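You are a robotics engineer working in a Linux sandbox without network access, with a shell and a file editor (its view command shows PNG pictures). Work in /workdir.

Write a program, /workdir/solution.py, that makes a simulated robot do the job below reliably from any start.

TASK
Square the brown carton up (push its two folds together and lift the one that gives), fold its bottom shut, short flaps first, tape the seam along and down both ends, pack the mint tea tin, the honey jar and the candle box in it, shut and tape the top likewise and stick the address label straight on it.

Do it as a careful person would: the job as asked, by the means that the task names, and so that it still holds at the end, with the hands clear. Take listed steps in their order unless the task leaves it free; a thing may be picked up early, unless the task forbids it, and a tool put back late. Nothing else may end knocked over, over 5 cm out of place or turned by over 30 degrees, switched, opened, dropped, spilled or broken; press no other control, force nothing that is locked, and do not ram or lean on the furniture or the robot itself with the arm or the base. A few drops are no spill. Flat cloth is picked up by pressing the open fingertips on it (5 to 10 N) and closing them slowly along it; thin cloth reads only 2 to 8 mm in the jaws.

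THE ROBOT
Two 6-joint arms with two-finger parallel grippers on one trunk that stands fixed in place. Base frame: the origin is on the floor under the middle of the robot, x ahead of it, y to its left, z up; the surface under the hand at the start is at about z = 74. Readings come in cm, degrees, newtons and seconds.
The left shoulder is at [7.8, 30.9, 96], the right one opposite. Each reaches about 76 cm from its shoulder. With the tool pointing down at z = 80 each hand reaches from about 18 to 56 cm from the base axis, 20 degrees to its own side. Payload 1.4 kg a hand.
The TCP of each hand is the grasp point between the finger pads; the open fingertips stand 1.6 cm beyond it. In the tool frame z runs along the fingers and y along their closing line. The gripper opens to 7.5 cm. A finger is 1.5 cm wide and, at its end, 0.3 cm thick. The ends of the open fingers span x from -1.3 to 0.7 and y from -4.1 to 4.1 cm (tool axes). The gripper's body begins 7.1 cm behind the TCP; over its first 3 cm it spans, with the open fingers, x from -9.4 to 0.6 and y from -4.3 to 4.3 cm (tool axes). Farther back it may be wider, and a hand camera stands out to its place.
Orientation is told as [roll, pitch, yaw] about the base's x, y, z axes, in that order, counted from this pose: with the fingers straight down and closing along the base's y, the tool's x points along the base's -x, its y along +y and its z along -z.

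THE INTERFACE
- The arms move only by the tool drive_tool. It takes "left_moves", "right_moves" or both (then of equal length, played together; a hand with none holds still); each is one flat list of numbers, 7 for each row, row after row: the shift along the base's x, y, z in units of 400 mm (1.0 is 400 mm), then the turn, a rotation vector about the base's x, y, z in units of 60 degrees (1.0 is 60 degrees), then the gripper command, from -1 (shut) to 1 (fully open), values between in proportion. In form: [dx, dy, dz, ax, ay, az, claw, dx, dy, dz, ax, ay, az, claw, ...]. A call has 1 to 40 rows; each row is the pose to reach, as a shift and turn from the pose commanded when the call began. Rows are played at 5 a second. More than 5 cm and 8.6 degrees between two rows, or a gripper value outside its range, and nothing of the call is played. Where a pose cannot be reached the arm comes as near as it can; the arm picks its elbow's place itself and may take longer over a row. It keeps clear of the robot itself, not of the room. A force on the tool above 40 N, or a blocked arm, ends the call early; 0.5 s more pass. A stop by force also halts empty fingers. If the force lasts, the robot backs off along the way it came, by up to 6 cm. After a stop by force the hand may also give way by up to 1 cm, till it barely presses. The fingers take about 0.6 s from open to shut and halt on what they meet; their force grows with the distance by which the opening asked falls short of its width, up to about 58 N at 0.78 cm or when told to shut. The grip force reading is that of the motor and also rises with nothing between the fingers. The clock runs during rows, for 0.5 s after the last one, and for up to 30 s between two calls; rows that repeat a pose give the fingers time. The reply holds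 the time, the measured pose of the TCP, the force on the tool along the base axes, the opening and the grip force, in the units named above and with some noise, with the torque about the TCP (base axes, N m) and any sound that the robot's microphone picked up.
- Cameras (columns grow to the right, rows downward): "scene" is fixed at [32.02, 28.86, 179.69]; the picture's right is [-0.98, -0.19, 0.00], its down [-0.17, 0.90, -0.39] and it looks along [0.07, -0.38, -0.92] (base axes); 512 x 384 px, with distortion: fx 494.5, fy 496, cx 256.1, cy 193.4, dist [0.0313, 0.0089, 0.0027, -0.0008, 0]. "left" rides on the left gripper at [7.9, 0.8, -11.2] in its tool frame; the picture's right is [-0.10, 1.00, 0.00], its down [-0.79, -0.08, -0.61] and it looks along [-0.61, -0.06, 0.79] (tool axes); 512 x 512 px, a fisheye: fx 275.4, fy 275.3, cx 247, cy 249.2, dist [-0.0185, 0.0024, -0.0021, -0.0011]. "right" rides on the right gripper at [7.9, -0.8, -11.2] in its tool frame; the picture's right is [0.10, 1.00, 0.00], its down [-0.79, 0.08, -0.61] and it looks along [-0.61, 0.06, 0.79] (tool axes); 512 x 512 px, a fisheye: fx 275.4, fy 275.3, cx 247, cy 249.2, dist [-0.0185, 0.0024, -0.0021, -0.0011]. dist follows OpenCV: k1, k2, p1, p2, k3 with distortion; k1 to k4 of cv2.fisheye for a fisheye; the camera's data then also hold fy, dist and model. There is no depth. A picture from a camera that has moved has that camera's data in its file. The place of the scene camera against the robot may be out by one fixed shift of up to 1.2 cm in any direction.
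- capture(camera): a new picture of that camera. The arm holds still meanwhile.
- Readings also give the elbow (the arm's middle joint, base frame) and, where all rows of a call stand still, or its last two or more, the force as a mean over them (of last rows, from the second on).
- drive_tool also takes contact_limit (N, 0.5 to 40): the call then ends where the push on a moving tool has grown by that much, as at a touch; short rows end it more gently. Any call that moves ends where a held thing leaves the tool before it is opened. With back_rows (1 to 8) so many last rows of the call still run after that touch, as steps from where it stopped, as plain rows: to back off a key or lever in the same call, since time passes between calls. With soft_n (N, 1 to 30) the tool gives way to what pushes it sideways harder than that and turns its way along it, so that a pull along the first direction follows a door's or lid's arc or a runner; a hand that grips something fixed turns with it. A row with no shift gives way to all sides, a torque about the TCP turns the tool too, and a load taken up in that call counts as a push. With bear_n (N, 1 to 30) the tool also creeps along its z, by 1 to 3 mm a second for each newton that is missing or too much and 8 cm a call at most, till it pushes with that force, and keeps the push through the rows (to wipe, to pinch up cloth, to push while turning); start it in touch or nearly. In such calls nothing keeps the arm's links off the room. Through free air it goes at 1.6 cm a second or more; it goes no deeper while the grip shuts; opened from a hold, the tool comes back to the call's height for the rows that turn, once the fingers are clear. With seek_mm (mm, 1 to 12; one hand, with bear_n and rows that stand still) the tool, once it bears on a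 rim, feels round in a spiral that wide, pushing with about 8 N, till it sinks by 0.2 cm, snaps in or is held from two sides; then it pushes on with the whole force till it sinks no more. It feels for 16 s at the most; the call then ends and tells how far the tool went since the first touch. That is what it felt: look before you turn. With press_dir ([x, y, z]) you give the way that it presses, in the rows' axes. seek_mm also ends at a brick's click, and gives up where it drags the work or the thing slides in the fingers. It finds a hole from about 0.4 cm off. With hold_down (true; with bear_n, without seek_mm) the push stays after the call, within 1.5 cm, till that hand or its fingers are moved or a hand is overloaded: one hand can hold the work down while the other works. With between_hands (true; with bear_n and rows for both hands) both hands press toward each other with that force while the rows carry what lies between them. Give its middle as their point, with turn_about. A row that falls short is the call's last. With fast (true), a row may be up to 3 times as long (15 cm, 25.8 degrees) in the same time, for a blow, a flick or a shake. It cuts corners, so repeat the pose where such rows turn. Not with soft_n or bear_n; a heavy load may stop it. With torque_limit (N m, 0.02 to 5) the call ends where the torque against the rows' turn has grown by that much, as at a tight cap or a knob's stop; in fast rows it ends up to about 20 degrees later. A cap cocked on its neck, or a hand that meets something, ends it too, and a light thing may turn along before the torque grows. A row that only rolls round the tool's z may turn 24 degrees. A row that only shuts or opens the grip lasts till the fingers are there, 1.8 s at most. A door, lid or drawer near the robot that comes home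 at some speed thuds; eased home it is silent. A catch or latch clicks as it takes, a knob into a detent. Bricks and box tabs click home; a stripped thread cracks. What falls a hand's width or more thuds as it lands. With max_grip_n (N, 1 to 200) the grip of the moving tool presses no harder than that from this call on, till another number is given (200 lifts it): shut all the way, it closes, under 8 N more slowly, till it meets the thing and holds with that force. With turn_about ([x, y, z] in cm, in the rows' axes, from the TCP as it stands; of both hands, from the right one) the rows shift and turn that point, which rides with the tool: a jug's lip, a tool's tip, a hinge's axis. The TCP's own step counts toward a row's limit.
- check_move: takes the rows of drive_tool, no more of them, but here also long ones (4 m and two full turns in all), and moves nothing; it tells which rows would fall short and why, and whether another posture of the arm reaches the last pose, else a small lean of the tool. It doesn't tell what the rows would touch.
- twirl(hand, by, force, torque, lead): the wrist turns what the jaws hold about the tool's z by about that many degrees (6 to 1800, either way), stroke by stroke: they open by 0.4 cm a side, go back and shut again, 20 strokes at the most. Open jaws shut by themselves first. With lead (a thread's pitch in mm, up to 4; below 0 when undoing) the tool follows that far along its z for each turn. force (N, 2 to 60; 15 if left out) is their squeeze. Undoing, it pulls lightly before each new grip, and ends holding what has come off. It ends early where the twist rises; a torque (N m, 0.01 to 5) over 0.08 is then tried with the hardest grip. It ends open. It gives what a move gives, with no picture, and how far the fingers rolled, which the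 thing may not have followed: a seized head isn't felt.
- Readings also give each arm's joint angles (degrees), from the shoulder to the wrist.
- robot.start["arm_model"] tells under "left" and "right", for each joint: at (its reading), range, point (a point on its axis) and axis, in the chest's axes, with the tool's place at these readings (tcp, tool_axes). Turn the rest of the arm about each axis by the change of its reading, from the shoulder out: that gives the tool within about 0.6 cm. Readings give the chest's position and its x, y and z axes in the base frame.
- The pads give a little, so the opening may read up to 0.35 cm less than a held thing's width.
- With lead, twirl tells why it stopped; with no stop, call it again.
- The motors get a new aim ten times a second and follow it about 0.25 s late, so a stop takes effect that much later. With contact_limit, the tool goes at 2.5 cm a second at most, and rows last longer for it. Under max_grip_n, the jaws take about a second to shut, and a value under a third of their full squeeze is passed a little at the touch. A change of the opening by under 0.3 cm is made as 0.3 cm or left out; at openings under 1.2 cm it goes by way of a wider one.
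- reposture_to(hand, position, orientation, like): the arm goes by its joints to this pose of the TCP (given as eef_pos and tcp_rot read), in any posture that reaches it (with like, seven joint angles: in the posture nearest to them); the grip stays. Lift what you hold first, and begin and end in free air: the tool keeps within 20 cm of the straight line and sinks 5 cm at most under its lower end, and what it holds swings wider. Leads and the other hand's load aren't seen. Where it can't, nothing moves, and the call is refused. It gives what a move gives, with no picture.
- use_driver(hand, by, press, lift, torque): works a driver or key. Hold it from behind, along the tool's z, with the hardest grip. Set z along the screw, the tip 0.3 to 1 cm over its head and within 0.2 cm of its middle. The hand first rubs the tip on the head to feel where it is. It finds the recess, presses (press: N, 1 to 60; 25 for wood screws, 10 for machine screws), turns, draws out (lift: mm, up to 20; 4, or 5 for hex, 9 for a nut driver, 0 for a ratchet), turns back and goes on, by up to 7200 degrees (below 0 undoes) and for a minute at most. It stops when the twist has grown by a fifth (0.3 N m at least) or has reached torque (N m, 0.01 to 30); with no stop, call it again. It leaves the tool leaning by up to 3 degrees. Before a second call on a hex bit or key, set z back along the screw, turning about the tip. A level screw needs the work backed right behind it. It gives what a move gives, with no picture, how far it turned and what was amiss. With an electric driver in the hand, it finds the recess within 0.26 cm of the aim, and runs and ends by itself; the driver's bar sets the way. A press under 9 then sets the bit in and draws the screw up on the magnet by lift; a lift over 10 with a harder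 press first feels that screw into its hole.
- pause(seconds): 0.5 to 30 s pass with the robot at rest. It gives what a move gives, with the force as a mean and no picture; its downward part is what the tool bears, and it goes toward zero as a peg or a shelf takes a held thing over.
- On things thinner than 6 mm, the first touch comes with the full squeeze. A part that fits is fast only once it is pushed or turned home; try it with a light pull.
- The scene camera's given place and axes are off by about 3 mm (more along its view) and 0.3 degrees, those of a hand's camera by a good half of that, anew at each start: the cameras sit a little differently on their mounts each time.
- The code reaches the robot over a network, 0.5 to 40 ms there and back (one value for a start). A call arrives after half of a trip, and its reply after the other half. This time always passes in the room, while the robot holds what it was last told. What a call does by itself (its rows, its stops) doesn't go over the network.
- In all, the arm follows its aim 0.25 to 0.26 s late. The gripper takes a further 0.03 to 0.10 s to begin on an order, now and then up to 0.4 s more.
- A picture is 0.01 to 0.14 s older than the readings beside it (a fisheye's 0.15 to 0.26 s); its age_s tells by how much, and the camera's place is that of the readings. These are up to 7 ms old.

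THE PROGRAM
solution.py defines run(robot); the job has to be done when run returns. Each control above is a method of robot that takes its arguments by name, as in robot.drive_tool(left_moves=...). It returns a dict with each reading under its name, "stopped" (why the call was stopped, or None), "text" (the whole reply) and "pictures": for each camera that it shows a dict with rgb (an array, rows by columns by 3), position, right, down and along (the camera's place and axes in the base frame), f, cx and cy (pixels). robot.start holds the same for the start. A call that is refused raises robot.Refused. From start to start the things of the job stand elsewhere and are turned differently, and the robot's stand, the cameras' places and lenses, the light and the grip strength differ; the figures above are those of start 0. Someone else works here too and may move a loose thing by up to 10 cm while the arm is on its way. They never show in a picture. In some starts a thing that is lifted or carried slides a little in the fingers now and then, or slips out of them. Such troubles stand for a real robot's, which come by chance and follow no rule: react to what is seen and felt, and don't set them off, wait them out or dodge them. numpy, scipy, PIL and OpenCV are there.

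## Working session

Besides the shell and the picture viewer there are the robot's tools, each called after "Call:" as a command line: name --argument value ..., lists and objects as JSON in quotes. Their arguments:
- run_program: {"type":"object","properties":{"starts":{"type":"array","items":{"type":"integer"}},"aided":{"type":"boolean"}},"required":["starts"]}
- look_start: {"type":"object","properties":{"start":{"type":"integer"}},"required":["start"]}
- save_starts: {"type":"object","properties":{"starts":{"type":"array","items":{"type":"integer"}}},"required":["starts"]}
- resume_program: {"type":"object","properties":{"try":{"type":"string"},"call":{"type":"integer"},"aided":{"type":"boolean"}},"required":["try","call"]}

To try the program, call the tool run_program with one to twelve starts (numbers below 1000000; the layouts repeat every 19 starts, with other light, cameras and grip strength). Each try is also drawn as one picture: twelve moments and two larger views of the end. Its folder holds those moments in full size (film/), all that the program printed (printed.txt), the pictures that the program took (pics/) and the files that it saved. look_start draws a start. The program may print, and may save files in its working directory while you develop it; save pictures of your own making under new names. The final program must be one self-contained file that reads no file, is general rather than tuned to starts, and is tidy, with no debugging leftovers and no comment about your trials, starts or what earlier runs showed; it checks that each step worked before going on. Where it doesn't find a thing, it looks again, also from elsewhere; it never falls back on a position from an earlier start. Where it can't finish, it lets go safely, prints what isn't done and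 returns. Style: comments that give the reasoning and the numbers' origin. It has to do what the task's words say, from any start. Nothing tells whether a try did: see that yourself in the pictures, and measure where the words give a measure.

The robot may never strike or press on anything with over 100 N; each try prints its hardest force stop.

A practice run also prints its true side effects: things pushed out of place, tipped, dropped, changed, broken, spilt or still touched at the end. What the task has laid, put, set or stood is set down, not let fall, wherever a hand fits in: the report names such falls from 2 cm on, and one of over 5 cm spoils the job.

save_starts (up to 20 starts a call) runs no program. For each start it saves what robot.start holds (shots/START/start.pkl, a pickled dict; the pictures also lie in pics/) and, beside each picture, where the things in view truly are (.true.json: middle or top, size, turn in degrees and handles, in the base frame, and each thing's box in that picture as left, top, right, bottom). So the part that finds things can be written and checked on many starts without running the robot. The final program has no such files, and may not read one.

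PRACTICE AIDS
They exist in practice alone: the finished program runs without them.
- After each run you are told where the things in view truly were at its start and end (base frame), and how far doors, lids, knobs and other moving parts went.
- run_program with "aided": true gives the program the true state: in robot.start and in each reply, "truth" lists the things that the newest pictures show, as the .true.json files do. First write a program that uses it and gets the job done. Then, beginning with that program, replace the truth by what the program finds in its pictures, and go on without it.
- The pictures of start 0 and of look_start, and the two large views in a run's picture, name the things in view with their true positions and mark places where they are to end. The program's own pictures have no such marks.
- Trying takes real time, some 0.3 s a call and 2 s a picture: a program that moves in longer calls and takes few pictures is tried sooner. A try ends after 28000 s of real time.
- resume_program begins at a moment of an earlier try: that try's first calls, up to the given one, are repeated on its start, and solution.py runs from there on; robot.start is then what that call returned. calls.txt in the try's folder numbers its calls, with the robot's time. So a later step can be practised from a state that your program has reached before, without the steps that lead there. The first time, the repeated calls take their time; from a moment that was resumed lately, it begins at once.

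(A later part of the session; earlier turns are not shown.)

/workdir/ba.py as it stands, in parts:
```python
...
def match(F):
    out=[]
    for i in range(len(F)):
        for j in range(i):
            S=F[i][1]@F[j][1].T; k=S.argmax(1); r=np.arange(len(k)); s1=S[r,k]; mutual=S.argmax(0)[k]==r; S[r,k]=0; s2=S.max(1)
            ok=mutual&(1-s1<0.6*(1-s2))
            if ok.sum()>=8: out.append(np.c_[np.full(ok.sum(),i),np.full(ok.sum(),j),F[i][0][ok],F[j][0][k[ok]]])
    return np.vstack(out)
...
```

```bash
cd /workdir && cat sk.sh lr.sh; ./sk.sh 111 24 2 | tail -32 | cut -c1-110; ./lr.sh 111 24 1476 1504 | sed 's/[lrfB][bt]=[0-9]* //g' | cut -c1-150
```

```text
#!/bin/bash
# sk.sh RUN START [nth stroke]: one stroke, compactly
awk -v k=${3:-1} '/hold the carton for/{h++} h>=2*k-1&&h<=2*k{ if(/^\[/){c=$(NF-4)" "$(NF-3)" "$(NF-1); if($2=="l")print $1,"left",$3,$4,$5,"e",$7,$8,$9,c} else if(/^</){print $0,c} else print; if(/RETRY|MARK/)exit}' runs/$(printf %03d $1)_start$2/out.txt | sed 's/      m/ m/g; s/hold the carton for the tape gun//; s/a rip[a-z ,]*/rip /; s/a snap[a-z ,]*/SNAP /' | cut -c1-${W:-125}
#!/bin/bash
# lr.sh RUN START FROMCALL TOCALL [STEP]: the log between two calls
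awk -v a=$3 -v b=$4 -v s=${5:-1} '/^\[[0-9]+\]/{n=substr($1,2,length($1)-2)+0; k++; if (k%s && !/!!/) next} n>=a && n<=b' runs/$(printf %03d $1)_start$2/out.txt | sed -E "$([ -z "$M" ] && echo 's/      m -?[0-9]+ c -?[0-9.]+//g;') s/ F -?[0-9]+ -?[0-9]+ -?[0-9]+/$([ -n "$F" ] && echo '&')/g" | cut -c1-${W:-180}
<1419> 9.4 6.3 F 3.0 -0.7 | is 9.0 0.1 6.9 L111 a0.3 | T 8.5 -0.2 6.4  44.3 -15.5 y-57
<1421> 9.4 6.3 F 5.5 -0.7 | is 9.0 0.0 6.8 L111 a0.3 | T 8.5 -0.1 6.4  44.3 -15.5 y-57
<1423> 7.5 6.3 F 5.5 2.0 | is 2.6 -1.1 6.8 L109 a0.9 | T 2.5 -1.3 6.2 rip t90 !! heard:
<1425> 2.6 6.3 F 5.5 0.0 | is 1.6 0.8 6.9 L97 a0.4 | T 1.4 0.7 6.3 rip t90 !! heard:
[1427] left 35.0 -15.3 87.1 e 0.1 -0.2 -0.0 44.3 -15.5 y-57
[1429] left 38.0 -9.9 88.1 e 0.2 0.2 -0.2 44.3 -15.5 y-57
[1431] left 37.9 -9.9 88.1 e 0.1 0.1 -0.0 44.3 -15.5 y-57
[1433] left 38.0 -9.9 84.1 e -0.8 1.4 -0.3 44.3 -15.5 y-57
<1435> 0.1 6.3 F 5.5 -1.5 | is 1.4 1.3 7.0 L85 a-0.4 | T 1.4 1.1 6.3  44.3 -15.5 y-57
<1437> -1.4 6.3 F 5.5 -0.6 | is -0.6 0.7 7.0 L79 a-0.8 | T -0.5 0.4 6.3 rip t90 !! heard:
<1439> -2.9 6.3 F 5.5 -0.0 | is -3.0 0.4 7.0 L74 a-1.1 | T -2.8 0.3 6.4 rip t90 !! heard:
<1441> -4.4 6.3 F 5.5 -0.2 | is -4.2 0.1 7.0 L67 a-1.1 | T -4.0 -0.1 6.4 rip t90 !! heard:
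<1443> -5.9 6.3 F 5.5 -0.1 | is -5.7 -0.5 7.0 L58 a-0.8 | T -5.4 -0.7 6.3  44.3 -15.6 y-57
<1445> -7.4 6.3 F 5.5 -0.0 | is -6.8 -1.0 6.8 L49 a-0.2 | T -6.3 -1.3 6.3 rip t90 !! heard:
<1447> -8.9 6.3 F 5.5 0.4 | is -8.1 -1.1 6.7 L40 a0.5 | T -7.4 -1.3 6.3  44.3 -15.6 y-57
<1449> -10.4 6.3 F 5.5 0.9 | is -10.0 -0.3 6.6 L36 a0.6 | T -9.3 -0.5 6.3 rip t90 !! heard:
<1451> -11.1 6.3 F 4.0 1.2 | is -11.2 0.3 6.8 L37 a0.5 | T -10.6 0.1 6.3 rip t90 !! heard:
<1453> -11.8 6.3 F 4.0 1.0 | is -11.6 0.1 6.7 L37 a0.4 | T -11.1 -0.0 6.3  44.3 -15.6 y-57
<1455> -12.5 6.3 F 4.0 1.1 | is -16.1 0.2 3.1 L44 a0.3 | T -15.7 0.0 2.3  44.3 -15.6 y-57
<1457> -12.7 4.1 F 0.0 0.0 | is -13.8 -1.0 1.9 L38 a0.9 | T -13.3 -1.7 1.0  44.3 -15.6 y-57
<1459> -12.7 4.1 F 0.0 -2.0 | is -13.9 -0.2 3.1 L37 a1.0 | T -13.7 -0.7 2.1  44.3 -15.6 y-57
<1461> -12.7 4.1 F 0.0 -2.0 | is -13.6 -0.2 3.3 L37 a1.2 | T -13.3 -0.8 2.5  44.3 -15.6 y-57
<1463> -12.7 4.1 F 0.0 -2.0 | is -13.4 -0.2 3.5 L36 a1.3 | T -13.0 -0.8 2.7  44.3 -15.6 y-57
<1465> -12.4 4.1 F 3.0 -2.0 | is -12.9 -0.3 3.7 L36 a1.4 | T -13.0 -1.3 2.3  44.3 -15.6 y-57
<1467> -12.4 4.1 F 5.5 -2.0 | is -12.7 -0.3 3.9 L36 a1.6 | T -13.0 -1.3 2.5 rip t90 !! heard:
<1469> -12.4 2.4 F 5.5 1.1 | is -12.4 -0.4 1.3 L36 a1.8 | T -13.0 -0.8 0.0 snap, rip !! None snap,
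<1471> -12.4 0.9 F 5.5 0.3 | is -12.4 -0.3 0.3 L35 a2.0 | T -13.0 -0.9 -0.9  44.4 -16.0 y-57
<1473> -12.4 -0.6 F 5.5 -0.1 | is -12.4 -0.2 -1.1 L35 a2.1 | T -13.1 -0.8 -2.4  44.4 -16.0 y-57
<1475> -12.4 -1.1 F 4.0 0.0 | is -12.4 0.4 -2.0 L44 a1.9 | T -13.0 0.2 -3.1 rip t90 !! heard:
<1477> -12.4 -2.0 F 4.0 0.0 | is -13.5 2.2 -1.6 L56 a0.6 | T -14.3 2.1 -2.6  44.4 -16.0 y-57
<1479> -16.5 -0.6 F 0.0 0.0 | is -18.0 -0.1 -1.6 L57 a0.6 | T -18.2 -0.2 -2.7  44.4 -16.0 y-57
  !! RETRY right hand would fall short: row 6, 7, 8, 9, 10, 11, 12 (row 6: the arm would meet the other arm; s
[1477] r 29.4 -0.2 95.9 e -0.1 0.9 0.6 gap 2.19 | th=88 44.4 -16.0 79.0 y-57 t90
<1477> -12.4 -2.0 F 4.0 0.0 | is -13.5 2.2 -1.6 L56 a0.6 | T -14.3 2.1 -2.6 
[1479] r 26.1 2.6 97.4 e -0.3 0.7 -0.8 gap 2.19 | th=88 44.4 -16.0 79.0 y-57 t90
<1479> -16.5 -0.6 F 0.0 0.0 | is -18.0 -0.1 -1.6 L57 a0.6 | T -18.2 -0.2 -2.7 
[1480] r 26.1 2.6 97.4 e -0.3 0.7 -0.8 gap 2.19 | th=88 44.4 -16.0 79.0 y-57 t90 !! UNREACHABLE right hand would fall short: row 6 (row 6: the arm wou
  !! RETRY right hand would fall short: row 6, 7, 8, 9, 10, 11, 12 (row 6: the arm would meet the other arm; short by 1.1 cm and 1.0 degrees; another 
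[1482] r 26.1 2.6 97.4 e -0.3 0.7 -0.9 gap 2.19 | th=88 44.4 -16.0 79.0 y-57 t90
[1484] l 37.7 -6.6 87.1 e -0.1 0.2 -1.5 | th=88 44.3 -13.1 79.6 y-57 t90
[1486] r 24.3 2.3 100.1 e -0.2 0.9 -0.8 gap 2.19 | th=88 44.3 -13.1 79.6 y-57 t90
[1488] l 37.7 -3.5 88.4 e 0.2 0.5 -1.6 | th=88 44.6 -9.4 80.3 y-56 t90
[1490] l 27.8 46.2 104.1 e -0.3 -0.1 -0.3 | th=88 49.5 10.2 80.2 y-38 t93 !! None heard: snap
[1492] r 36.6 -46.6 109.7 e 0.0 -0.1 -1.7 gap 2.19 | th=88 49.5 10.2 80.2 y-38 t93
[1494] r 39.3 -64.0 79.6 e -0.3 0.8 -1.1 gap 2.19 | th=88 49.5 10.2 80.2 y-38 t93
[1496] r 39.3 -64.0 79.6 e -0.3 0.4 -0.7 gap 2.19 | th=88 49.5 10.2 80.2 y-38 t93
[1498] r 39.3 -64.0 79.6 e -0.5 1.0 -0.7 gap 2.19 | th=88 49.5 10.2 80.2 y-38 t93
[1500] r 39.3 -64.0 79.6 e -0.6 1.1 -0.7 gap 2.19 | th=88 49.5 10.2 80.2 y-38 t93
[1502] r 39.3 -64.0 75.6 e -0.5 1.0 -0.3 gap 2.19 | th=88 49.5 10.2 80.2 y-38 t93
[1504] r 39.3 -64.0 75.6 e -0.5 1.0 -0.5 | th=88 49.5 10.2 80.2 y-38 t93
```

```bash
cd /workdir && for s in 24 27 29 30 31 37; do echo "== $s"; awk '/hand hold/{if(h++%2){print c, $0; w=1; k=0}} /LOOK carton/{c=$3" "$4" "$5} w&&/^\[[0-9]+\] l/{k++; if(k==7||k==8)print "     ", $1,$3,$4,$5,"e",$7,$8,$9}' runs/111_start$s/out.txt | sed 's/hand hold the carton for the tape gun left//; s/  */ /g' | paste - - - | head -3; done; ./sk.sh 111 37 1 | tail -34 | head -26 | cut -c1-90
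```

```text
== 24
38.5 -20.4 -55.5 m 32 c 2.0 [ -6.1 5.5 -37.1 47.5 58.6] 0	 [610] 39.5 -12.3 95.5 e -0.4 0.3 -0.7	 [612] 39.5 -12.3 95.5 e -0.1 -0.0 -0.4
38.2 -20.4 -57.5 m 43 c 2.0 [ -9. 5.5 -34.9 54.3 74.6] 1	 [1429] 38.0 -9.9 88.1 e 0.2 0.2 -0.2	 [1431] 37.9 -9.9 88.1 e 0.1 0.1 -0.0
== 27
36.1 -22.7 -57.2 m 21 c 2.2 [ -5.9 5.5 -37. 42.3 62.4] 0	 [590] 37.5 -14.7 95.5 e 0.3 0.2 -0.2	 [592] 37.5 -14.7 95.5 e 0.1 0.1 0.1
38.5 -20.4 -58.1 m 45 c 2.0 [ -7.9 5.5 -34. 52.2 62.2] 1	 [1540] 39.0 -10.8 88.1 e -0.2 -0.1 -0.5	 [1542] 39.0 -10.8 88.1 e -0.1 0.0 -0.3
== 29
38.4 -20.5 -55.6 m 31 c 2.2 [ -6.4 5.5 -44.3 49.8 31.6] 0	 [683] 39.4 -12.1 95.5 e -0.1 0.0 0.1	 [685] 39.4 -12.1 91.5 e -0.9 0.6 -0.1
39.0 -20.4 -58.9 m 32 c 1.8 [ -8.9 5.6 -43.6 59.4 77.7] 2	 [1467] 39.3 -9.9 88.1 e -0.1 0.1 -0.4	 [1469] 39.3 -9.9 88.1 e -0.1 0.1 -0.4
== 30
37.1 -25.9 -59.1 m 22 c 2.1 [ -6.5 5.5 -40.6 50.7 45.1] 1	 [576] 38.4 -17.5 95.5 e 0.1 -0.0 -0.7	 [578] 38.4 -17.5 95.5 e 0.1 -0.1 0.5
39.1 -20.8 -58.6 m 32 c 1.6 [ -9. 5.9 -44. 59.7 92.6] 4	 [1375] 39.5 -10.0 88.1 e -0.3 0.1 -0.7	 [1377] 39.5 -10.0 88.1 e -0.2 0.0 -0.5
== 31
38.5 -20.9 -54.6 m 26 c 2.0 [ -6.7 5.6 -44.3 45.6 37.4] 0	 [617] 39.1 -12.3 95.6 e 0.1 0.0 0.1	 [619] 39.1 -12.3 91.5 e -1.1 1.6 -0.3
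38.7 -20.3 -57.5 m 46 c 1.9 [ -8.5 5.5 -33.2 49.5 65.7] 1	 [1391] 38.8 -10.2 88.1 e -0.2 0.2 -0.7	 [1393] 38.8 -10.2 88.1 e -0.3 0.2 -0.5
== 37
38.8 -24.6 -58.6 m 29 c 2.0 [ -7.5 5.5 -39.2 52.5 30.3] 1	 [591] 39.6 -15.3 95.5 e 0.1 0.1 -0.4	 [593] 39.6 -15.3 95.5 e 0.0 0.1 -0.2
37.9 -24.9 -62.3 m 40 c 1.9 [ -8.9 5.5 -36.6 58.8 21.4] 1	 [831] 27.0 45.4 103.1 e -0.0 0.1 -0.1	 [835] 39.4 -9.5 103.0 e -0.1 -0.3 -0.1
37.7 -24.4 -62.4 m 40 c 2.0 [ -9. 5.6 -36.1 59.4 18.9] 1	 [922] 38.5 -13.9 95.5 e 0.4 0.4 -0.5	 [924] 38.5 -13.8 95.5 e 0.2 0.2 -0.3
[593] left 39.6 -15.3 95.5 e 0.0 0.1 -0.2 32.8 -28.9 y-58
[595] left 39.6 -15.3 95.5 e 0.1 0.1 0.1 32.8 -28.9 y-58
[597] left 39.6 -15.3 91.5 e -0.6 0.2 -0.1 32.8 -28.9 y-58
<599> 0.3 6.3 F 5.5 0.5 | is -0.4 0.0 6.2 L89 a0.1 | T -0.1 0.7 6.4 rip t90 !! heard:
<601> -1.2 6.3 F 5.5 0.1 | is -1.6 -0.1 6.2 L83 a0.2 | T -1.4 0.5 6.4 rip t90 !! heard:
<603> -2.7 6.3 F 5.5 -0.2 | is -2.9 -0.0 6.2 L76 a0.2 | T -2.7 0.5 6.4 rip t90 !! heard:
<605> -4.2 6.3 F 5.5 -0.3 | is -4.4 0.3 6.2 L69 a-0.0 | T -4.2 0.6 6.5 rip t90 !! heard:
<607> -5.7 6.3 F 5.5 -0.4 | is -5.7 0.1 6.2 L59 a-0.1 | T -6.2 -0.3 6.4 rip t90 !! heard:
<609> -7.2 6.3 F 5.5 -0.4 | is -6.9 -0.4 6.2 L50 a0.2 | T -6.9 -0.5 6.5  32.8 -28.9 y-58
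<611> -8.7 6.3 F 5.5 -0.2 | is -8.5 -0.0 6.1 L42 a0.2 | T -8.6 -0.1 6.4 rip t90 !! heard:
<613> -9.4 6.3 F 4.0 0.0 | is -9.6 0.1 6.1 L38 a0.1 | T -10.1 -0.3 6.4  32.8 -28.9 y-58
<615> -10.1 6.3 F 4.0 -0.1 | is -10.7 0.3 5.8 L39 a-0.1 | T -11.2 -0.3 6.4  32.8 -28.9 y-5
<617> -10.8 6.3 F 4.0 -0.5 | is -11.9 0.0 4.6 L40 a-0.1 | T -12.6 -0.8 5.1  32.8 -28.9 y-5
<619> -12.7 3.6 F 0.0 1.0 | is -13.0 -0.1 3.0 L36 a-0.0 | T -14.2 -1.2 3.8  32.8 -28.9 y-5
<621> -12.7 3.6 F 0.0 0.5 | is -13.0 -0.1 3.1 L36 a0.1 | T -14.1 -1.2 3.8  32.8 -28.9 y-58
<623> -12.4 3.6 F 3.0 0.5 | is -11.3 -0.4 3.8 L33 a0.3 | T -12.7 -1.7 4.5  32.9 -29.0 y-58
<625> -12.4 3.6 F 5.5 0.5 | is -11.0 -0.3 3.7 L33 a0.5 | T -12.8 -1.4 4.6  32.9 -29.0 y-58
<627> -12.4 2.2 F 5.5 1.0 | is -10.9 -0.4 2.8 L32 a0.7 | T -12.8 -1.4 3.7  33.2 -29.2 y-57
<629> -12.4 0.7 F 5.5 1.4 | is -10.9 -0.2 1.4 L32 a0.8 | T -12.7 -1.4 2.3 snap, rip !! Non
<631> -12.4 -0.8 F 5.5 1.9 | is -11.0 0.1 -0.4 L33 a0.8 | T -12.7 -1.2 0.4  33.2 -29.2 y-5
<633> -12.4 -2.3 F 5.5 2.2 | is -11.0 0.1 -1.7 L33 a0.7 | T -12.7 -1.1 -0.8  33.2 -29.2 y-
<635> -12.4 -1.7 F 4.0 0.0 | is -11.2 0.1 -1.2 L41 a0.7 | T -12.8 -0.8 -0.5  33.2 -29.2 y-
<637> -12.4 -1.2 F 4.0 0.0 | is -11.8 0.2 -0.9 L54 a0.5 | T -12.9 0.1 -0.6 snap t90 !! hea
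<639> -14.8 0.1 F 0.0 0.0 | is -14.7 0.4 0.0 L54 a0.3 | T -15.4 0.1 0.1  33.3 -29.2 y-57
<641> -15.8 10.0 F 0.0 0.0 | is -15.5 0.1 10.2 L59 a0.2 | T -16.2 0.1 10.0  33.3 -29.2 y-5
<643> 9.0 10.0 F 0.0 0.0 | is 9.5 0.2 9.7 L94 a0.1 | T 9.1 0.1 9.9  33.3 -29.2 y-57
```

```bash
cd /workdir && cat > st.py <<'EOF'
import re, glob, sys, numpy as np
def strokes(run):
    out = []; cur = None
    for l in open(f'runs/{run}/out.txt', errors='ignore'):
        if 'SIGHT' in l: cur = []; out.append(cur)
        m = re.match(r'<(\d+)> (\S+) (\S+) F (\S+) (\S+) \| is (\S+) (\S+) (\S+) L(\S+) a(\S+) \| T (\S+) (\S+) (\S+)(.*)', l)
        if m and cur is not None: cur.append(([float(x) for x in m.groups()[:-1]], m[14]))
    return [s for s in out if len(s) > 20]
if __name__ == '__main__':
  print('lateral T-is: sight, right end, seam>0, seam -1..-6, seam<-8, left air, left press | true v min max on left | first press w | snaps at')
  for d in sorted(sum([glob.glob(f'runs/{r}_start*') for r in sys.argv[1:]], [])):
    for k, s in enumerate(strokes(d[5:])[:2]):
        A = np.array([r[0] for r in s]); n, wu, ww, F, P, iu, iv, iw, L, a, tu, tv, tw = A.T; e = tv - iv
        ph = [np.arange(len(A)) == 0, (wu > 12) & (F > 0), (ww == 6.3) & (iu > 0) & (F > 0), (ww == 6.3) & (iu < -1) & (iu > -6), (ww == 6.3) & (iu < -8) & (iu > -11.5), (wu == -12.7), (wu == -12.4) & (F == 5.5)]
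        lp = ph[-1]
        print(d[5:].replace('_start', '/'), *['%5.1f' % e[p].mean() if p.any() else '    -' for p in ph], '|', *(['%.1f %.1f | %.1f' % (tv[lp].min(), tv[lp].max(), tw[lp][0])] if lp.any() else []), '|', *['(%.0f %.1f %.1f L%.0f)' % (tu[i], tv[i], tw[i], L[i]) for i in range(len(s)) if 'snap' in s[i][1]])
EOF
python3 st.py 109 110 111
```

```text
lateral T-is: sight, right end, seam>0, seam -1..-6, seam<-8, left air, left press | true v min max on left | first press w | snaps at
109/0  -0.1  -0.0   0.4   0.3     -     -     - | | (16 -0.2 10.4 L102)
109/0   0.1  -0.1   0.2   0.5     -     -     - | | (16 0.2 10.2 L101)
109/1   0.4   0.5   0.2   0.2   0.0   0.2   0.6 | -0.2 -0.1 | 4.5 |
109/2   0.2   0.2   0.4   0.4   0.1   0.3   0.9 | 0.4 0.9 | 4.0 | (-13 1.5 -0.9 L53)
109/3   0.1   0.0   0.3   0.5   0.5   0.8   0.8 | 0.6 0.7 | 3.5 | (-13 1.4 -1.0 L53)
109/3   0.1  -0.1   0.2   0.7   0.6   0.7   1.1 | 0.6 1.0 | 3.5 | (-17 1.2 9.9 L60)
109/4   0.3   0.4   0.5   0.6   0.2     -     - | | (16 0.3 10.0 L101)
109/4   0.2   0.2   0.1   0.2   0.0   0.1   0.6 | 0.1 0.5 | 3.9 | (-13 0.9 -0.9 L53)
109/6   0.1   0.1   0.2   0.4   0.4   0.5   0.8 | 0.2 0.8 | 3.7 | (-13 1.1 -1.0 L53)
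109/6   0.3   0.2   0.3   0.5   0.5   0.5   0.8 | 0.3 0.7 | 3.9 | (-13 1.0 -1.0 L53)
109/7   0.1   0.2   0.3   0.7   0.5   0.7   0.9 | 0.1 0.9 | 4.6 | (14 -0.9 10.3 L102)
109/7   0.5   0.3   0.1   0.1  -0.1   0.2   0.5 | -0.2 0.6 | 4.0 | (-13 1.0 -1.0 L53)
109/9   0.2   0.1   0.3   0.4   0.2   0.2   0.8 | 0.2 0.8 | 3.6 | (-13 1.0 -1.1 L53)
109/9   0.6   0.3   0.2   0.4   0.3   0.5   0.8 | 0.2 0.9 | 3.8 | (-13 1.1 -1.0 L53)
110/6   0.3   0.3   0.3   0.2   0.1   0.0   0.0 | -0.1 0.0 | 3.2 | (13 0.6 0.9 L125) (-13 -0.1 -1.0 L35) (-13 1.6 -0.9 L55)
111/24   0.5   0.3   0.6   1.1   1.1   1.1   1.5 | 1.1 1.5 | 3.6 | (-13 1.8 -0.9 L53)
111/24   0.1   0.0  -0.2  -0.2  -0.2  -0.6  -0.7 | -1.3 -0.8 | 2.5 | (13 0.2 0.8 L122) (-13 -0.8 0.0 L36)
111/27   0.2  -0.0   0.3   0.5   0.6   0.5   1.1 | 0.4 1.2 | 3.3 | (-13 1.5 -1.0 L53)
111/27   0.0   0.1   0.3   0.5   0.5   0.4   0.6 | 0.3 0.7 | 3.5 | (13 0.2 0.2 L125) (-13 0.6 -0.6 L34) (-13 1.5 -0.9 L54)
111/29   0.3   0.3   0.3   0.3   0.1   0.3   0.8 | 0.3 1.0 | 3.5 | (-13 1.9 -0.9 L54)
111/29   0.2   0.3   0.1   0.0  -0.2   0.1   0.5 | 0.1 0.6 | 3.4 | (13 0.6 1.7 L123) (-13 0.5 -0.7 L33) (-13 1.3 -1.2 L53)
111/30   0.3   0.1   0.2   0.3   0.2   0.6   0.9 | 0.5 0.9 | 3.9 | (-13 1.1 -0.9 L53)
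111/30   0.2   0.2  -0.0  -0.1  -0.2   0.2   0.6 | 0.1 0.8 | 3.5 | (13 0.8 1.7 L123) (-13 0.4 -0.4 L33) (-13 1.2 -1.1 L53)
111/31   0.0   0.1   0.3   1.0   0.9   1.1   1.4 | 0.9 1.4 | 3.6 | (-13 2.0 -1.1 L53)
111/31   0.3   0.3   0.3   0.4   0.3   0.4   0.6 | 0.3 0.8 | 3.5 | (13 0.7 1.6 L123) (-13 0.5 -0.8 L34) (-13 1.5 -0.9 L54)
111/37   0.3   0.1   0.4   0.2  -0.4  -1.1  -1.2 | -1.4 -1.1 | 4.6 | (-13 -1.4 2.3 L32) (-13 0.1 -0.6 L54)
111/37   0.2  -1.4   0.1     -     -     -     - | |
```

```bash
cd /workdir && ./lr.sh 111 37 672 780 | grep -a "LOOK carton\|place\|tips" | cut -c1-100; ./sk.sh 111 37 2 | grep -a -v left | tail -24 | cut -c1-90; grep -a "TAPE" runs/111_start37/out.txt | head -3;  grep -a "TAPE [LR]" runs/111_start{24,31}/out.txt | cut -c22-
```

```text
  LOOK carton 38.8 -25.0 -56.9 skew 89 moved 0.3 0.1 0.5 score 0.42 err -0.1 -0.4 0.0 0.1
  place carton 37.9 -24.8 -60.4 cost 6.3
  tips left cost 0 [[-0.3, -0.94, -0.17], [-0.3, -0.94, -0.17]]
  tips right cost 0 [[0.35, 0.68, -0.64], [0.35, 0.68, -0.64]]
  tips left cost 0 [[-0.3, -0.94, -0.17], [-0.3, -0.94, -0.17]]
  tips right cost 0 [[0.35, 0.68, -0.64], [0.35, 0.68, -0.64]]
  LOOK carton 39.3 -24.9 -54.5 skew 89 moved 0.4 0.1 2.4 score 0.35 err 0.4 -0.3 0.0 2.5
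  LOOK carton 37.7 -25.2 -62.9 skew 89 moved -0.3 -0.4 -2.5 score 0.44 err -0.1 -0.6 0.0 0.1
  LOOK carton 37.9 -24.9 -62.3 skew 89 moved 0.2 0.3 0.6 score 0.43 err 0.1 -0.3 0.0 0.7
<767> 15.5 7.5 F 0.0 0.0 | is 15.6 2.7 7.1 L111 a0.0 | T 15.8 2.9 7.6  31.8 -28.5 y-63
<769> 15.0 -2.8 F 0.0 0.0 | is 14.7 -0.3 -3.0 L125 a0.2 | T 14.5 -1.2 -2.2  31.8 -28.5 y-6
<771> 12.9 -2.0 F 0.0 0.0 | is 12.8 -0.2 -2.2 L124 a0.3 | T 12.7 -1.3 -1.6  31.8 -28.5 y-6
<773> 12.4 -1.0 F 3.0 0.0 | is 12.6 -0.0 -1.5 L124 a0.3 | T 12.7 -1.2 -0.7  31.8 -28.5 y-6
<775> 12.4 0.0 F 5.5 1.2 | is 12.6 0.3 -0.2 L124 a0.1 | T 12.8 -1.2 0.5 rip t90 !! heard:
<777> 12.4 1.5 F 5.5 1.3 | is 12.6 0.3 1.7 L122 a-0.1 | T 12.7 -1.2 2.6  31.8 -28.5 y-63
<779> 12.4 3.0 F 5.5 1.2 | is 12.6 0.2 3.1 L120 a-0.2 | T 12.8 -1.3 3.8 rip t90 !! heard:
<781> 12.4 3.7 F 4.0 1.2 | is 12.6 -0.0 3.8 L120 a-0.2 | T 12.7 -1.5 4.6  31.8 -28.5 y-63
<783> 12.4 4.4 F 4.0 1.1 | is 11.2 -0.2 5.5 L122 a-0.1 | T 11.3 -1.7 6.2  31.8 -28.5 y-63
<785> 10.1 6.6 F 0.0 1.1 | is 8.1 -0.2 7.3 L118 a0.1 | T 8.1 -1.1 7.6  31.8 -28.5 y-63
<787> 10.1 6.6 F 0.0 -0.7 | is 9.4 -0.3 6.5 L115 a0.2 | T 9.7 -0.9 6.8  31.8 -28.5 y-63
<789> 10.1 6.6 F 0.0 -1.3 | is 10.6 -0.1 6.2 L113 a0.3 | T 10.9 -0.6 6.5  31.8 -28.5 y-63
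<791> 10.1 6.3 F 3.0 -1.3 | is 12.0 -0.3 5.2 L110 a0.5 | T 12.4 -0.4 5.6  31.8 -28.5 y-63
<793> 10.1 6.3 F 5.5 -1.3 | is 13.2 -0.8 3.9 L108 a0.9 | T 13.8 -0.9 4.2  31.8 -28.5 y-63
<795> 11.7 6.3 F 5.5 1.1 | is 13.6 -0.4 3.2 L115 a1.1 | T 14.1 -0.1 3.6  31.8 -28.5 y-63
<797> 10.2 6.3 F 5.5 2.4 | is 12.0 0.0 3.8 L112 a1.1 | T 12.8 0.1 4.0  31.8 -28.5 y-63
<799> 8.7 6.3 F 5.5 3.6 | is 11.7 -0.1 3.8 L104 a1.2 | T 12.8 0.1 4.1  31.8 -28.5 y-63
<801> 7.2 6.3 F 5.5 5.7 | is 11.1 -0.2 4.0 L97 a1.3 | T 12.9 0.1 4.3  31.8 -28.5 y-63
<803> 5.7 6.3 F 5.5 8.0 | is 10.2 -0.1 4.3 L93 a1.3 | T 12.7 -0.1 4.7  31.7 -28.3 y-63
<805> 10.2 8.3 F 0.0 0.0 | is 10.4 1.4 8.1 L99 a0.5 | T 10.5 1.4 8.5 rip t90 !! heard:
<807> 10.2 10.0 F 0.0 0.0 | is 10.4 0.5 9.7 L98 a0.2 | T 10.4 0.6 10.1  31.9 -28.5 y-63
<809> 9.0 10.0 F 0.0 0.0 | is 8.3 0.1 10.1 L97 a0.1 | T 8.6 -0.2 10.1  31.9 -28.5 y-63
  LOOK tape gun 39.6 -59.4 17.2  moved 0.7 -1.2 1.9 score 0.64 err -0.2 -0.9 0.0 2.2
  !! RETRY the tape gun does not roll along the carton ['tape_bottom', 'tape_seam', 'roll'
  TAPE L 0 0 0 30 72 72 75 73 74 74 73 42 3 0 0 0 [1. 0. 0.]
  TAPE R 0 7 23 19 14 16 18 21 23 27 30 33 35 29 18 3 [0. 1. 0.]
  TAPE left end 0 0 30 72 [1. 0. 0.]
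txt:  TAPE L 81 77 77 74 74 75 74 75 75 74 62 15 0 0 0 0 [1. 0. 0.]
txt:  TAPE R 63 63 61 61 61 60 60 59 58 59 33 3 0 0 0 0 [0. 1. 0.]
txt:  TAPE L 77 75 76 72 75 76 74 72 72 73 72 36 0 0 0 0 [1. 0. 0.]
txt:  TAPE R 48 50 51 48 51 54 53 52 56 53 37 8 0 0 0 0 [0. 1. 0.]
txt:  TAPE L 70 72 73 71 70 71 73 71 73 71 71 72 72 67 67 66 [1. 0. 0.]
txt:  TAPE R 68 66 67 62 66 60 64 69 64 65 65 64 65 61 66 64 [0.  1.  0.1]
```

```bash
cd /workdir; wc -l p/*.py; cat p/k_tape.py
```

```text
   222 p/a_base.py
   270 p/b_robot.py
   298 p/c_plan.py
    92 p/d_calib.py
   174 p/e_things.py
   164 p/f_see.py
   168 p/g_bench.py
   121 p/h_gun.py
   396 p/i_square.py
   155 p/j_flaps.py
   243 p/k_tape.py
   107 p/l_pack.py
    80 p/m_label.py
   136 p/n_run.py
   105 p/z_dev.py
  2731 total
# ---------------------------------------------------------------- taping

TOP, END, ROLLER_RADIUS = HEIGHT / 2 + BOARD, LENGTH / 2 + BOARD / 2, 1.2


@dataclass
class Face:
    """A face of the shut carton as the roller runs over it, in the carton's frame."""
    way: np.ndarray
    inward: np.ndarray
    height: float          # from the carton's middle
    edge: float            # where it ends, along the way
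    leans: tuple           # places along the way, and the gun's lean there: 90 is upright, 0 with the handle level to the left

    def spot(self, along, off=0.0):
        """The roller's middle and the gun's lean."""
        return self.way * along - self.inward * (self.height + ROLLER_RADIUS + off), np.interp(along, *self.leans)


# The roll touches a face once the handle trails by 41 degrees; the wrist does not have the range for much less than that.
RIGHT_END = Face(Z, -X, END, TOP, ((0.5, 5), (124, 118)))
SEAM = Face(-X, -Z, TOP, END, ((-11, -7, -2, 4, 9.5), (118, 100, 95, 70, 38)))
LEFT_END = Face(-Z, X, END, math.inf, ((0,), (36,)))
HANDOVER, TAPE_END, CUT_LEAN = -2, 1.5, 55
READY, SIGHTING = (vec(15.5, 0, 10.5), 102), (vec(15.5, 0, 7.5), 110)
FIRST_HALF = [RIGHT_END.spot(-2.8, 2.6), RIGHT_END.spot(TOP), SEAM.spot(HANDOVER + 1)]
SECOND_HALF = [SEAM.spot(HANDOVER), SEAM.spot(4), SEAM.spot(END), LEFT_END.spot(-TOP, 1), LEFT_END.spot(TAPE_END), (LEFT_END.spot(TAPE_END, 1)[0], CUT_LEAN)]
WAY_BACK = [(vec(-16, 0, 10), 60), (vec(-4, 0, 10.5), 76), (vec(9, 0, 10), 95)]


def gun_pose(carton, point, lean):
    R, (g, G) = carton.R @ ry(lean) @ rx(90), WORK_GRIPS[carton.under]
    return carton.at(*point) + R @ (g - ROLLER), R @ G


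def work_place(bench, carton, room):
    """A place where the carton can be folded and taped: the stroke takes nearly all the range of the right wrist."""
    arm, space = bench.right, Space(BODY + boxes_of(bench.others('carton', GUN.name)))
    held, arm.held = arm.held, in_hand(GUN_BALLS, *WORK_GRIPS[carton.under])
    wish, give = (38, -21, -56), (1.5, 3, 3)

    def awkward(places):
        cartons = replace(carton, x=places[:, 0], y=places[:, 1], yaw=places[:, 2])
        # The left arm holds the carton from the far side, and must not have to reach across the right hand's way.
        beyond = dot(ARM_BASES[1][0] - cartons.at(), cartons.R[..., 1])
        total = norm((places - wish) / give) ** 2 + np.maximum(1 - beyond, 0) ** 2 / 2
        for spot in [READY, *FIRST_HALF[:2], *SECOND_HALF[2:]]:
            total = posture_cost(arm, *gun_pose(cartons, *spot), HANDLE_WIDTH, space, total, room=2.5, keep=150)
        return total - norm((places - wish) / give) ** 2

    place = bench.best_place(carton, wish, give, np.vstack([balls(rectangle(0, 0, 0, LENGTH, WIDTH, 4)[:, 0], 3), room]), awkward)
    arm.held = held
    return place


class Stroke:
    """The tape gun on its way over the carton.

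    At the roller the arm yields a centimetre to each newton, and the tape drags with 2 to 6 N. So the gun goes in short
    steps, each of which makes up for the lag and the drift of the last, and it feels where the edges are.
    """

    def __init__(self, bench):
        self.rig, self.arm, self.carton = bench.rig, bench.right, bench.carton
        self.face, self.lean, self.aside, self.drag = RIGHT_END, READY[1], 0.0, 1.2
        self.bench = bench  # DEV

    @property
    def roller(self):
        (p, R), (_, g, G) = self.arm.pose, self.arm.cargo
        return (p + R @ ((ROLLER - g) @ G) - self.carton.at()) @ self.carton.R

    def go(self, point, lean, press=0.0, pull=0.0, **options):
        p, R = gun_pose(self.carton, point + self.aside * Y, lean)
        force = self.carton.R @ (self.face.inward * press + self.face.way * pull)
        self.rig.move(self.arm, (p, R, np.r_[force, np.cross(self.carton.at(*point) - p, force)]), **options)
        self.lean, self.aside = lean, np.clip(self.aside - 0.6 * self.roller[1], -2.5, 2.5)
        show_roller(self, point, press, pull)  # DEV

    def land(self):
        """Drawn backward, the gun cuts the tape, so it has to be moving up when it first touches."""
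        self.go(*RIGHT_END.spot(-2.8, 2.6), hold=2)
        self.go(*RIGHT_END.spot(-2, 0.5))
        self.go(*RIGHT_END.spot(-1), 3)

    def roll(self, until):
        """Rolls to this place on the face, or till the roller sinks over its edge. Returns how deep the face was felt to lie."""
        face = self.face
        aim, level = self.roller @ face.way, self.roller @ face.inward
        while self.roller @ face.way < until - 0.7:
            ending = self.roller @ face.way > face.edge - 2.8
            aim += 0.7 if ending else 1.5
            self.go(*face.spot(aim), 4 if ending else 5.5, self.drag)
            lag, depth = aim - self.roller @ face.way, self.roller @ face.inward
            if ending and depth > level + 0.9:
                break
            if lag > 4 or depth > 2 - face.height:
                raise Trouble('the tape gun does not roll along the carton')
            self.drag, level = np.clip(self.drag + 0.7 * lag, -2, 8), level if ending else depth
        return level + ROLLER_RADIUS

    def roll_onto(self, face):
        """Rolls over the edge onto the next face. The roller leaps off there, and is brought back so that no part stays bare."""
        along = self.roll(self.face.edge + 4) + 1.3
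        self.face, self.drag = face, max(self.drag, 1)
        pull = self.drag if self.roller @ face.way < along else 0
        for _ in range(4):
            self.go(*face.spot(along, 0.3), 0, pull)
            lag = along - self.roller @ face.way
            if abs(lag) < 0.6:
                break
            pull = np.clip(pull + 0.9 * lag, -2, 8)
        for press in (3, 5.5):
            self.go(*face.spot(along), press, pull)

    def cut(self):
        """Leant far back over the tape, the gun cuts it about 2 cm behind the roller."""
        for lean in (44, CUT_LEAN):
            self.go(self.face.spot(self.roller @ self.face.way)[0], lean, 4)

    def leave(self):
        u, _, w = self.roller - 3 * self.face.inward
        self.go(vec(u, 0, w + 1), self.lean)
        self.go(vec(u - self.face.inward[0], 0, 10), np.clip(self.lean, 60, 115))
        self.go(*WAY_BACK[-1], step=2)


def steadying_pose(bench, spots, gap, above, low, high, wish):
    """A pose in which the left hand can press on the shut carton while the gun passes these spots.

    low, high and wish: its u and v, the way that it leans, how far, and its turn about the fingers.
    """
    left, right, carton = bench.left, bench.right, replace(bench.carton, near=90, far=90)
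    space = bench.space('carton').plus(work=carton.boxes())
    for spot in spots:
        space = space.beside(right, right.solve(*gun_pose(carton, *spot))[0], HANDLE_WIDTH)

    def pose(x):
        return tip_at(carton.at(0, 0, TOP) + x[..., :2] @ carton.R.T[:2], carton.R @ rz(x[..., 2]) @ ry(-x[..., 3]) @ rz(x[..., 4]) @ DOWN)

    def cost(arm, x):
        total = 4 * norm((x - wish) / np.subtract(high, low)) ** 2 + strain(arm.solve(*raised(pose(x), above))[1])
        return posture_cost(arm, *pose(x), gap, space, total, keep=700)

    return pose(best_hand([left], cost, low, high, 'hold the carton for the tape gun')[1])


def sight_gun(view, carton, felt):
    """The carton where the right arm has to take it to be, so that the roller runs on the seam.

    The view looks along the seam at the roller. felt: the roller's place by the arm's readings, which may be 2 cm out.
    """
    def tints(u, v, w):
        return view.read(view.tint, view.camera.project(carton.at() + point_of(u, v, w) @ carton.R.T))

    def tape(tints_beside):
        """How much deeper in colour than both its sides a band of the tape's width, 4.8 cm, is."""
        return np.min([(tints_beside(2 * side) - tints_beside(2.8 * side)) @ (0, 1, 1) for side in (-1, 1)], 0)

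    lines, u = grid(np.arange(-2, 2, 0.05), np.arange(-0.14, 0.14, 0.005)), np.arange(-10, 4, 0.5)
    v = lines[:, :1] + lines[:, 1:] * (u + 6)
    crack = (np.minimum(tints(u, v - 0.3, TOP), tints(u, v + 0.3, TOP)) - tints(u, v, TOP))[..., 0]
    offset, slope = peak(lines, np.clip(np.maximum(crack, tape(lambda off: tints(u, v + off, TOP))), 0, 0.4).mean(1))
    spots = grid(np.arange(-4.5, 4.5, 0.1), np.arange(4, 9, 0.25))
    found = tape(lambda off: tints(felt[0], spots[:, :1] + off, spots[:, 1:] + np.linspace(-1, 1, 7))).mean(1)
    print('  SIGHT seam %.1f %.1f roller' % (offset, np.degrees(slope)), peak(spots, found), '%.2f' % found.max())  # DEV
    if found.max() < 0.4:
        raise Trouble("the tape gun's roller is not to be seen")
    beside = peak(spots, found)[0] - offset - slope * (felt[0] + 6)
    x, y, _ = carton.at(0, felt[1] - beside - slope * felt[0])
    return replace(carton, x=x, y=y, yaw=carton.yaw + math.degrees(slope))


def tape_seam(bench):
    """Tapes up the right end, along the seam and down the left end, while the left hand holds flaps and carton."""
    rig, left, right = bench.rig, bench.left, bench.right

    def press(pose, gap, above):
        travel(rig, left, raised(pose, above), bench.space(), gap)
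        rig.settle(left)
        rig.move(left, *[(*raised(pose, up), -16 * Z * (1 - up / 7)) for up in np.linspace(4, 0, 9)], hold=2)
        if left.lag[2] > 1.5:
            raise Trouble('the long flaps do not go down')

    def lift():
        left.trim = np.zeros(6)
        rig.shift(left, 3 * Z)

    park(rig, left, bench.space())
    move_gun(bench, bench.gun_place)
    take_gun(bench, lambda _: WORK_GRIPS[bench.carton.under])
    travel(rig, right, gun_pose(bench.carton, *READY), bench.space())
    bench.view(left, bench.carton.at(4, 0, 6), bench.space(), Z - 1.3 * bench.carton.R[:, 0], 34)
    bench.look(bench.carton, left)
    # First the open hand presses on both long flaps, leant so that its camera looks along the seam between the fingers.
    on_flaps = steadying_pose(bench, FIRST_HALF[1:], 7, 6.5, (-7, -0.1, -10, 32, -1), (-5, 0.1, 10, 46, 1), (-6, 0, 0, 36, 0))
    beside_seam = steadying_pose(bench, SECOND_HALF + WAY_BACK[:2], 0, 4, (-9, 5.2, -120, 10, -180), (4, 6, 30, 75, 180), (-5, 5.5, -45, 30, 0))
    press(on_flaps, 7, 6.5)
    travel(rig, right, gun_pose(bench.note(replace(bench.carton, near=90, far=90)), *SIGHTING), bench.space(), hold=3)
    stroke = Stroke(bench)
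    stroke.carton = sight_gun(View(rig.capture('left'), rig), bench.carton, stroke.roller)
    Dev.pics[-1].sight = bench.carton, Stroke(bench).roller, true_roller(bench), right.pose; show_roller(stroke, SIGHTING[0], 0, 0)  # DEV
    try:
        stroke.land()
        stroke.roll_onto(SEAM)
        stroke.roll(HANDOVER)
        # The tape now holds the flaps. It would drag the carton along while the left hand makes way, so the gun stops pulling.
        stroke.go(*SEAM.spot(stroke.roller @ SEAM.way), 5.5)
        lift()
        press(beside_seam, 0, 4)
        stroke.roll_onto(LEFT_END)
        stroke.roll(TAPE_END)
        stroke.cut()
    finally:
        # The carton is held until the gun is far off, so that tape that has not been cut tears instead of lifting it.
        stroke.leave()
        set_down(bench, right, bench.gun_place)
    lift()
    park(rig, left, bench.space())
    check_tape(bench)


def check_tape(bench):
    """Looks at the carton from both ends. The tape is deeper in colour than the card on both its sides: by 0.7, or less in glare."""
    carton, space = bench.carton, bench.space()
    park(bench.rig, bench.right, space)
    # The right camera cannot get round to face its end, and looks from the near side.
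    cameras = [bench.view(bench.left, carton.at(-8, 0, 3), space, carton.R @ (-1.2, 0, 1), 30),
               bench.view(bench.right, carton.at(9, 0, 3), space, carton.R @ (1.3, -0.8, 0.8), 26), bench.rig.capture('scene')]
    views = [View(camera, bench.rig) for camera in cameras]
    carton = bench.note(locate(views, carton, 6, 20, bench.others('carton'))[0])
    parts = {'right end': grid([END], [3.5, 3, 2.5, 2]), 'seam': grid(np.arange(-10, 11), [TOP]), 'left end': grid([-END], [3.5, 3, 2.5, 2])}
    parts.update({'R': grid([END], np.arange(4, -4, -0.5)), 'L': grid([-END], np.arange(4, -4, -0.5))}); parts = dict(sorted(parts.items()))  # DEV
    for name, spots in parts.items():
        points = np.array([[carton.at(u, v, w) for v in (-4.5, -0.8, 0.8, 4.5)] for u, w in spots])
        seen = np.array([view.sees(points.reshape(-1, 3), carton.boxes()).reshape(-1, 4).min(1) for view in views])
        tints = np.array([view.read(view.tint, view.camera.project(points)) for view in views])
        shows = (((tints[:, :, [1, 2]] - tints[:, :, [0, 3]]) @ (0, 1, 1)).min(-1) * seen).max(0)
        print('  TAPE', name, ' '.join('%d' % v for v in 100 * shows), seen.mean(1))  # DEV
        if len(name) == 1: continue  # DEV
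        if (shows > 0.1).mean() < 0.7:
            raise Trouble(f"the carton's {name} is not taped")
    bench.note(replace(carton, taped=True))
```

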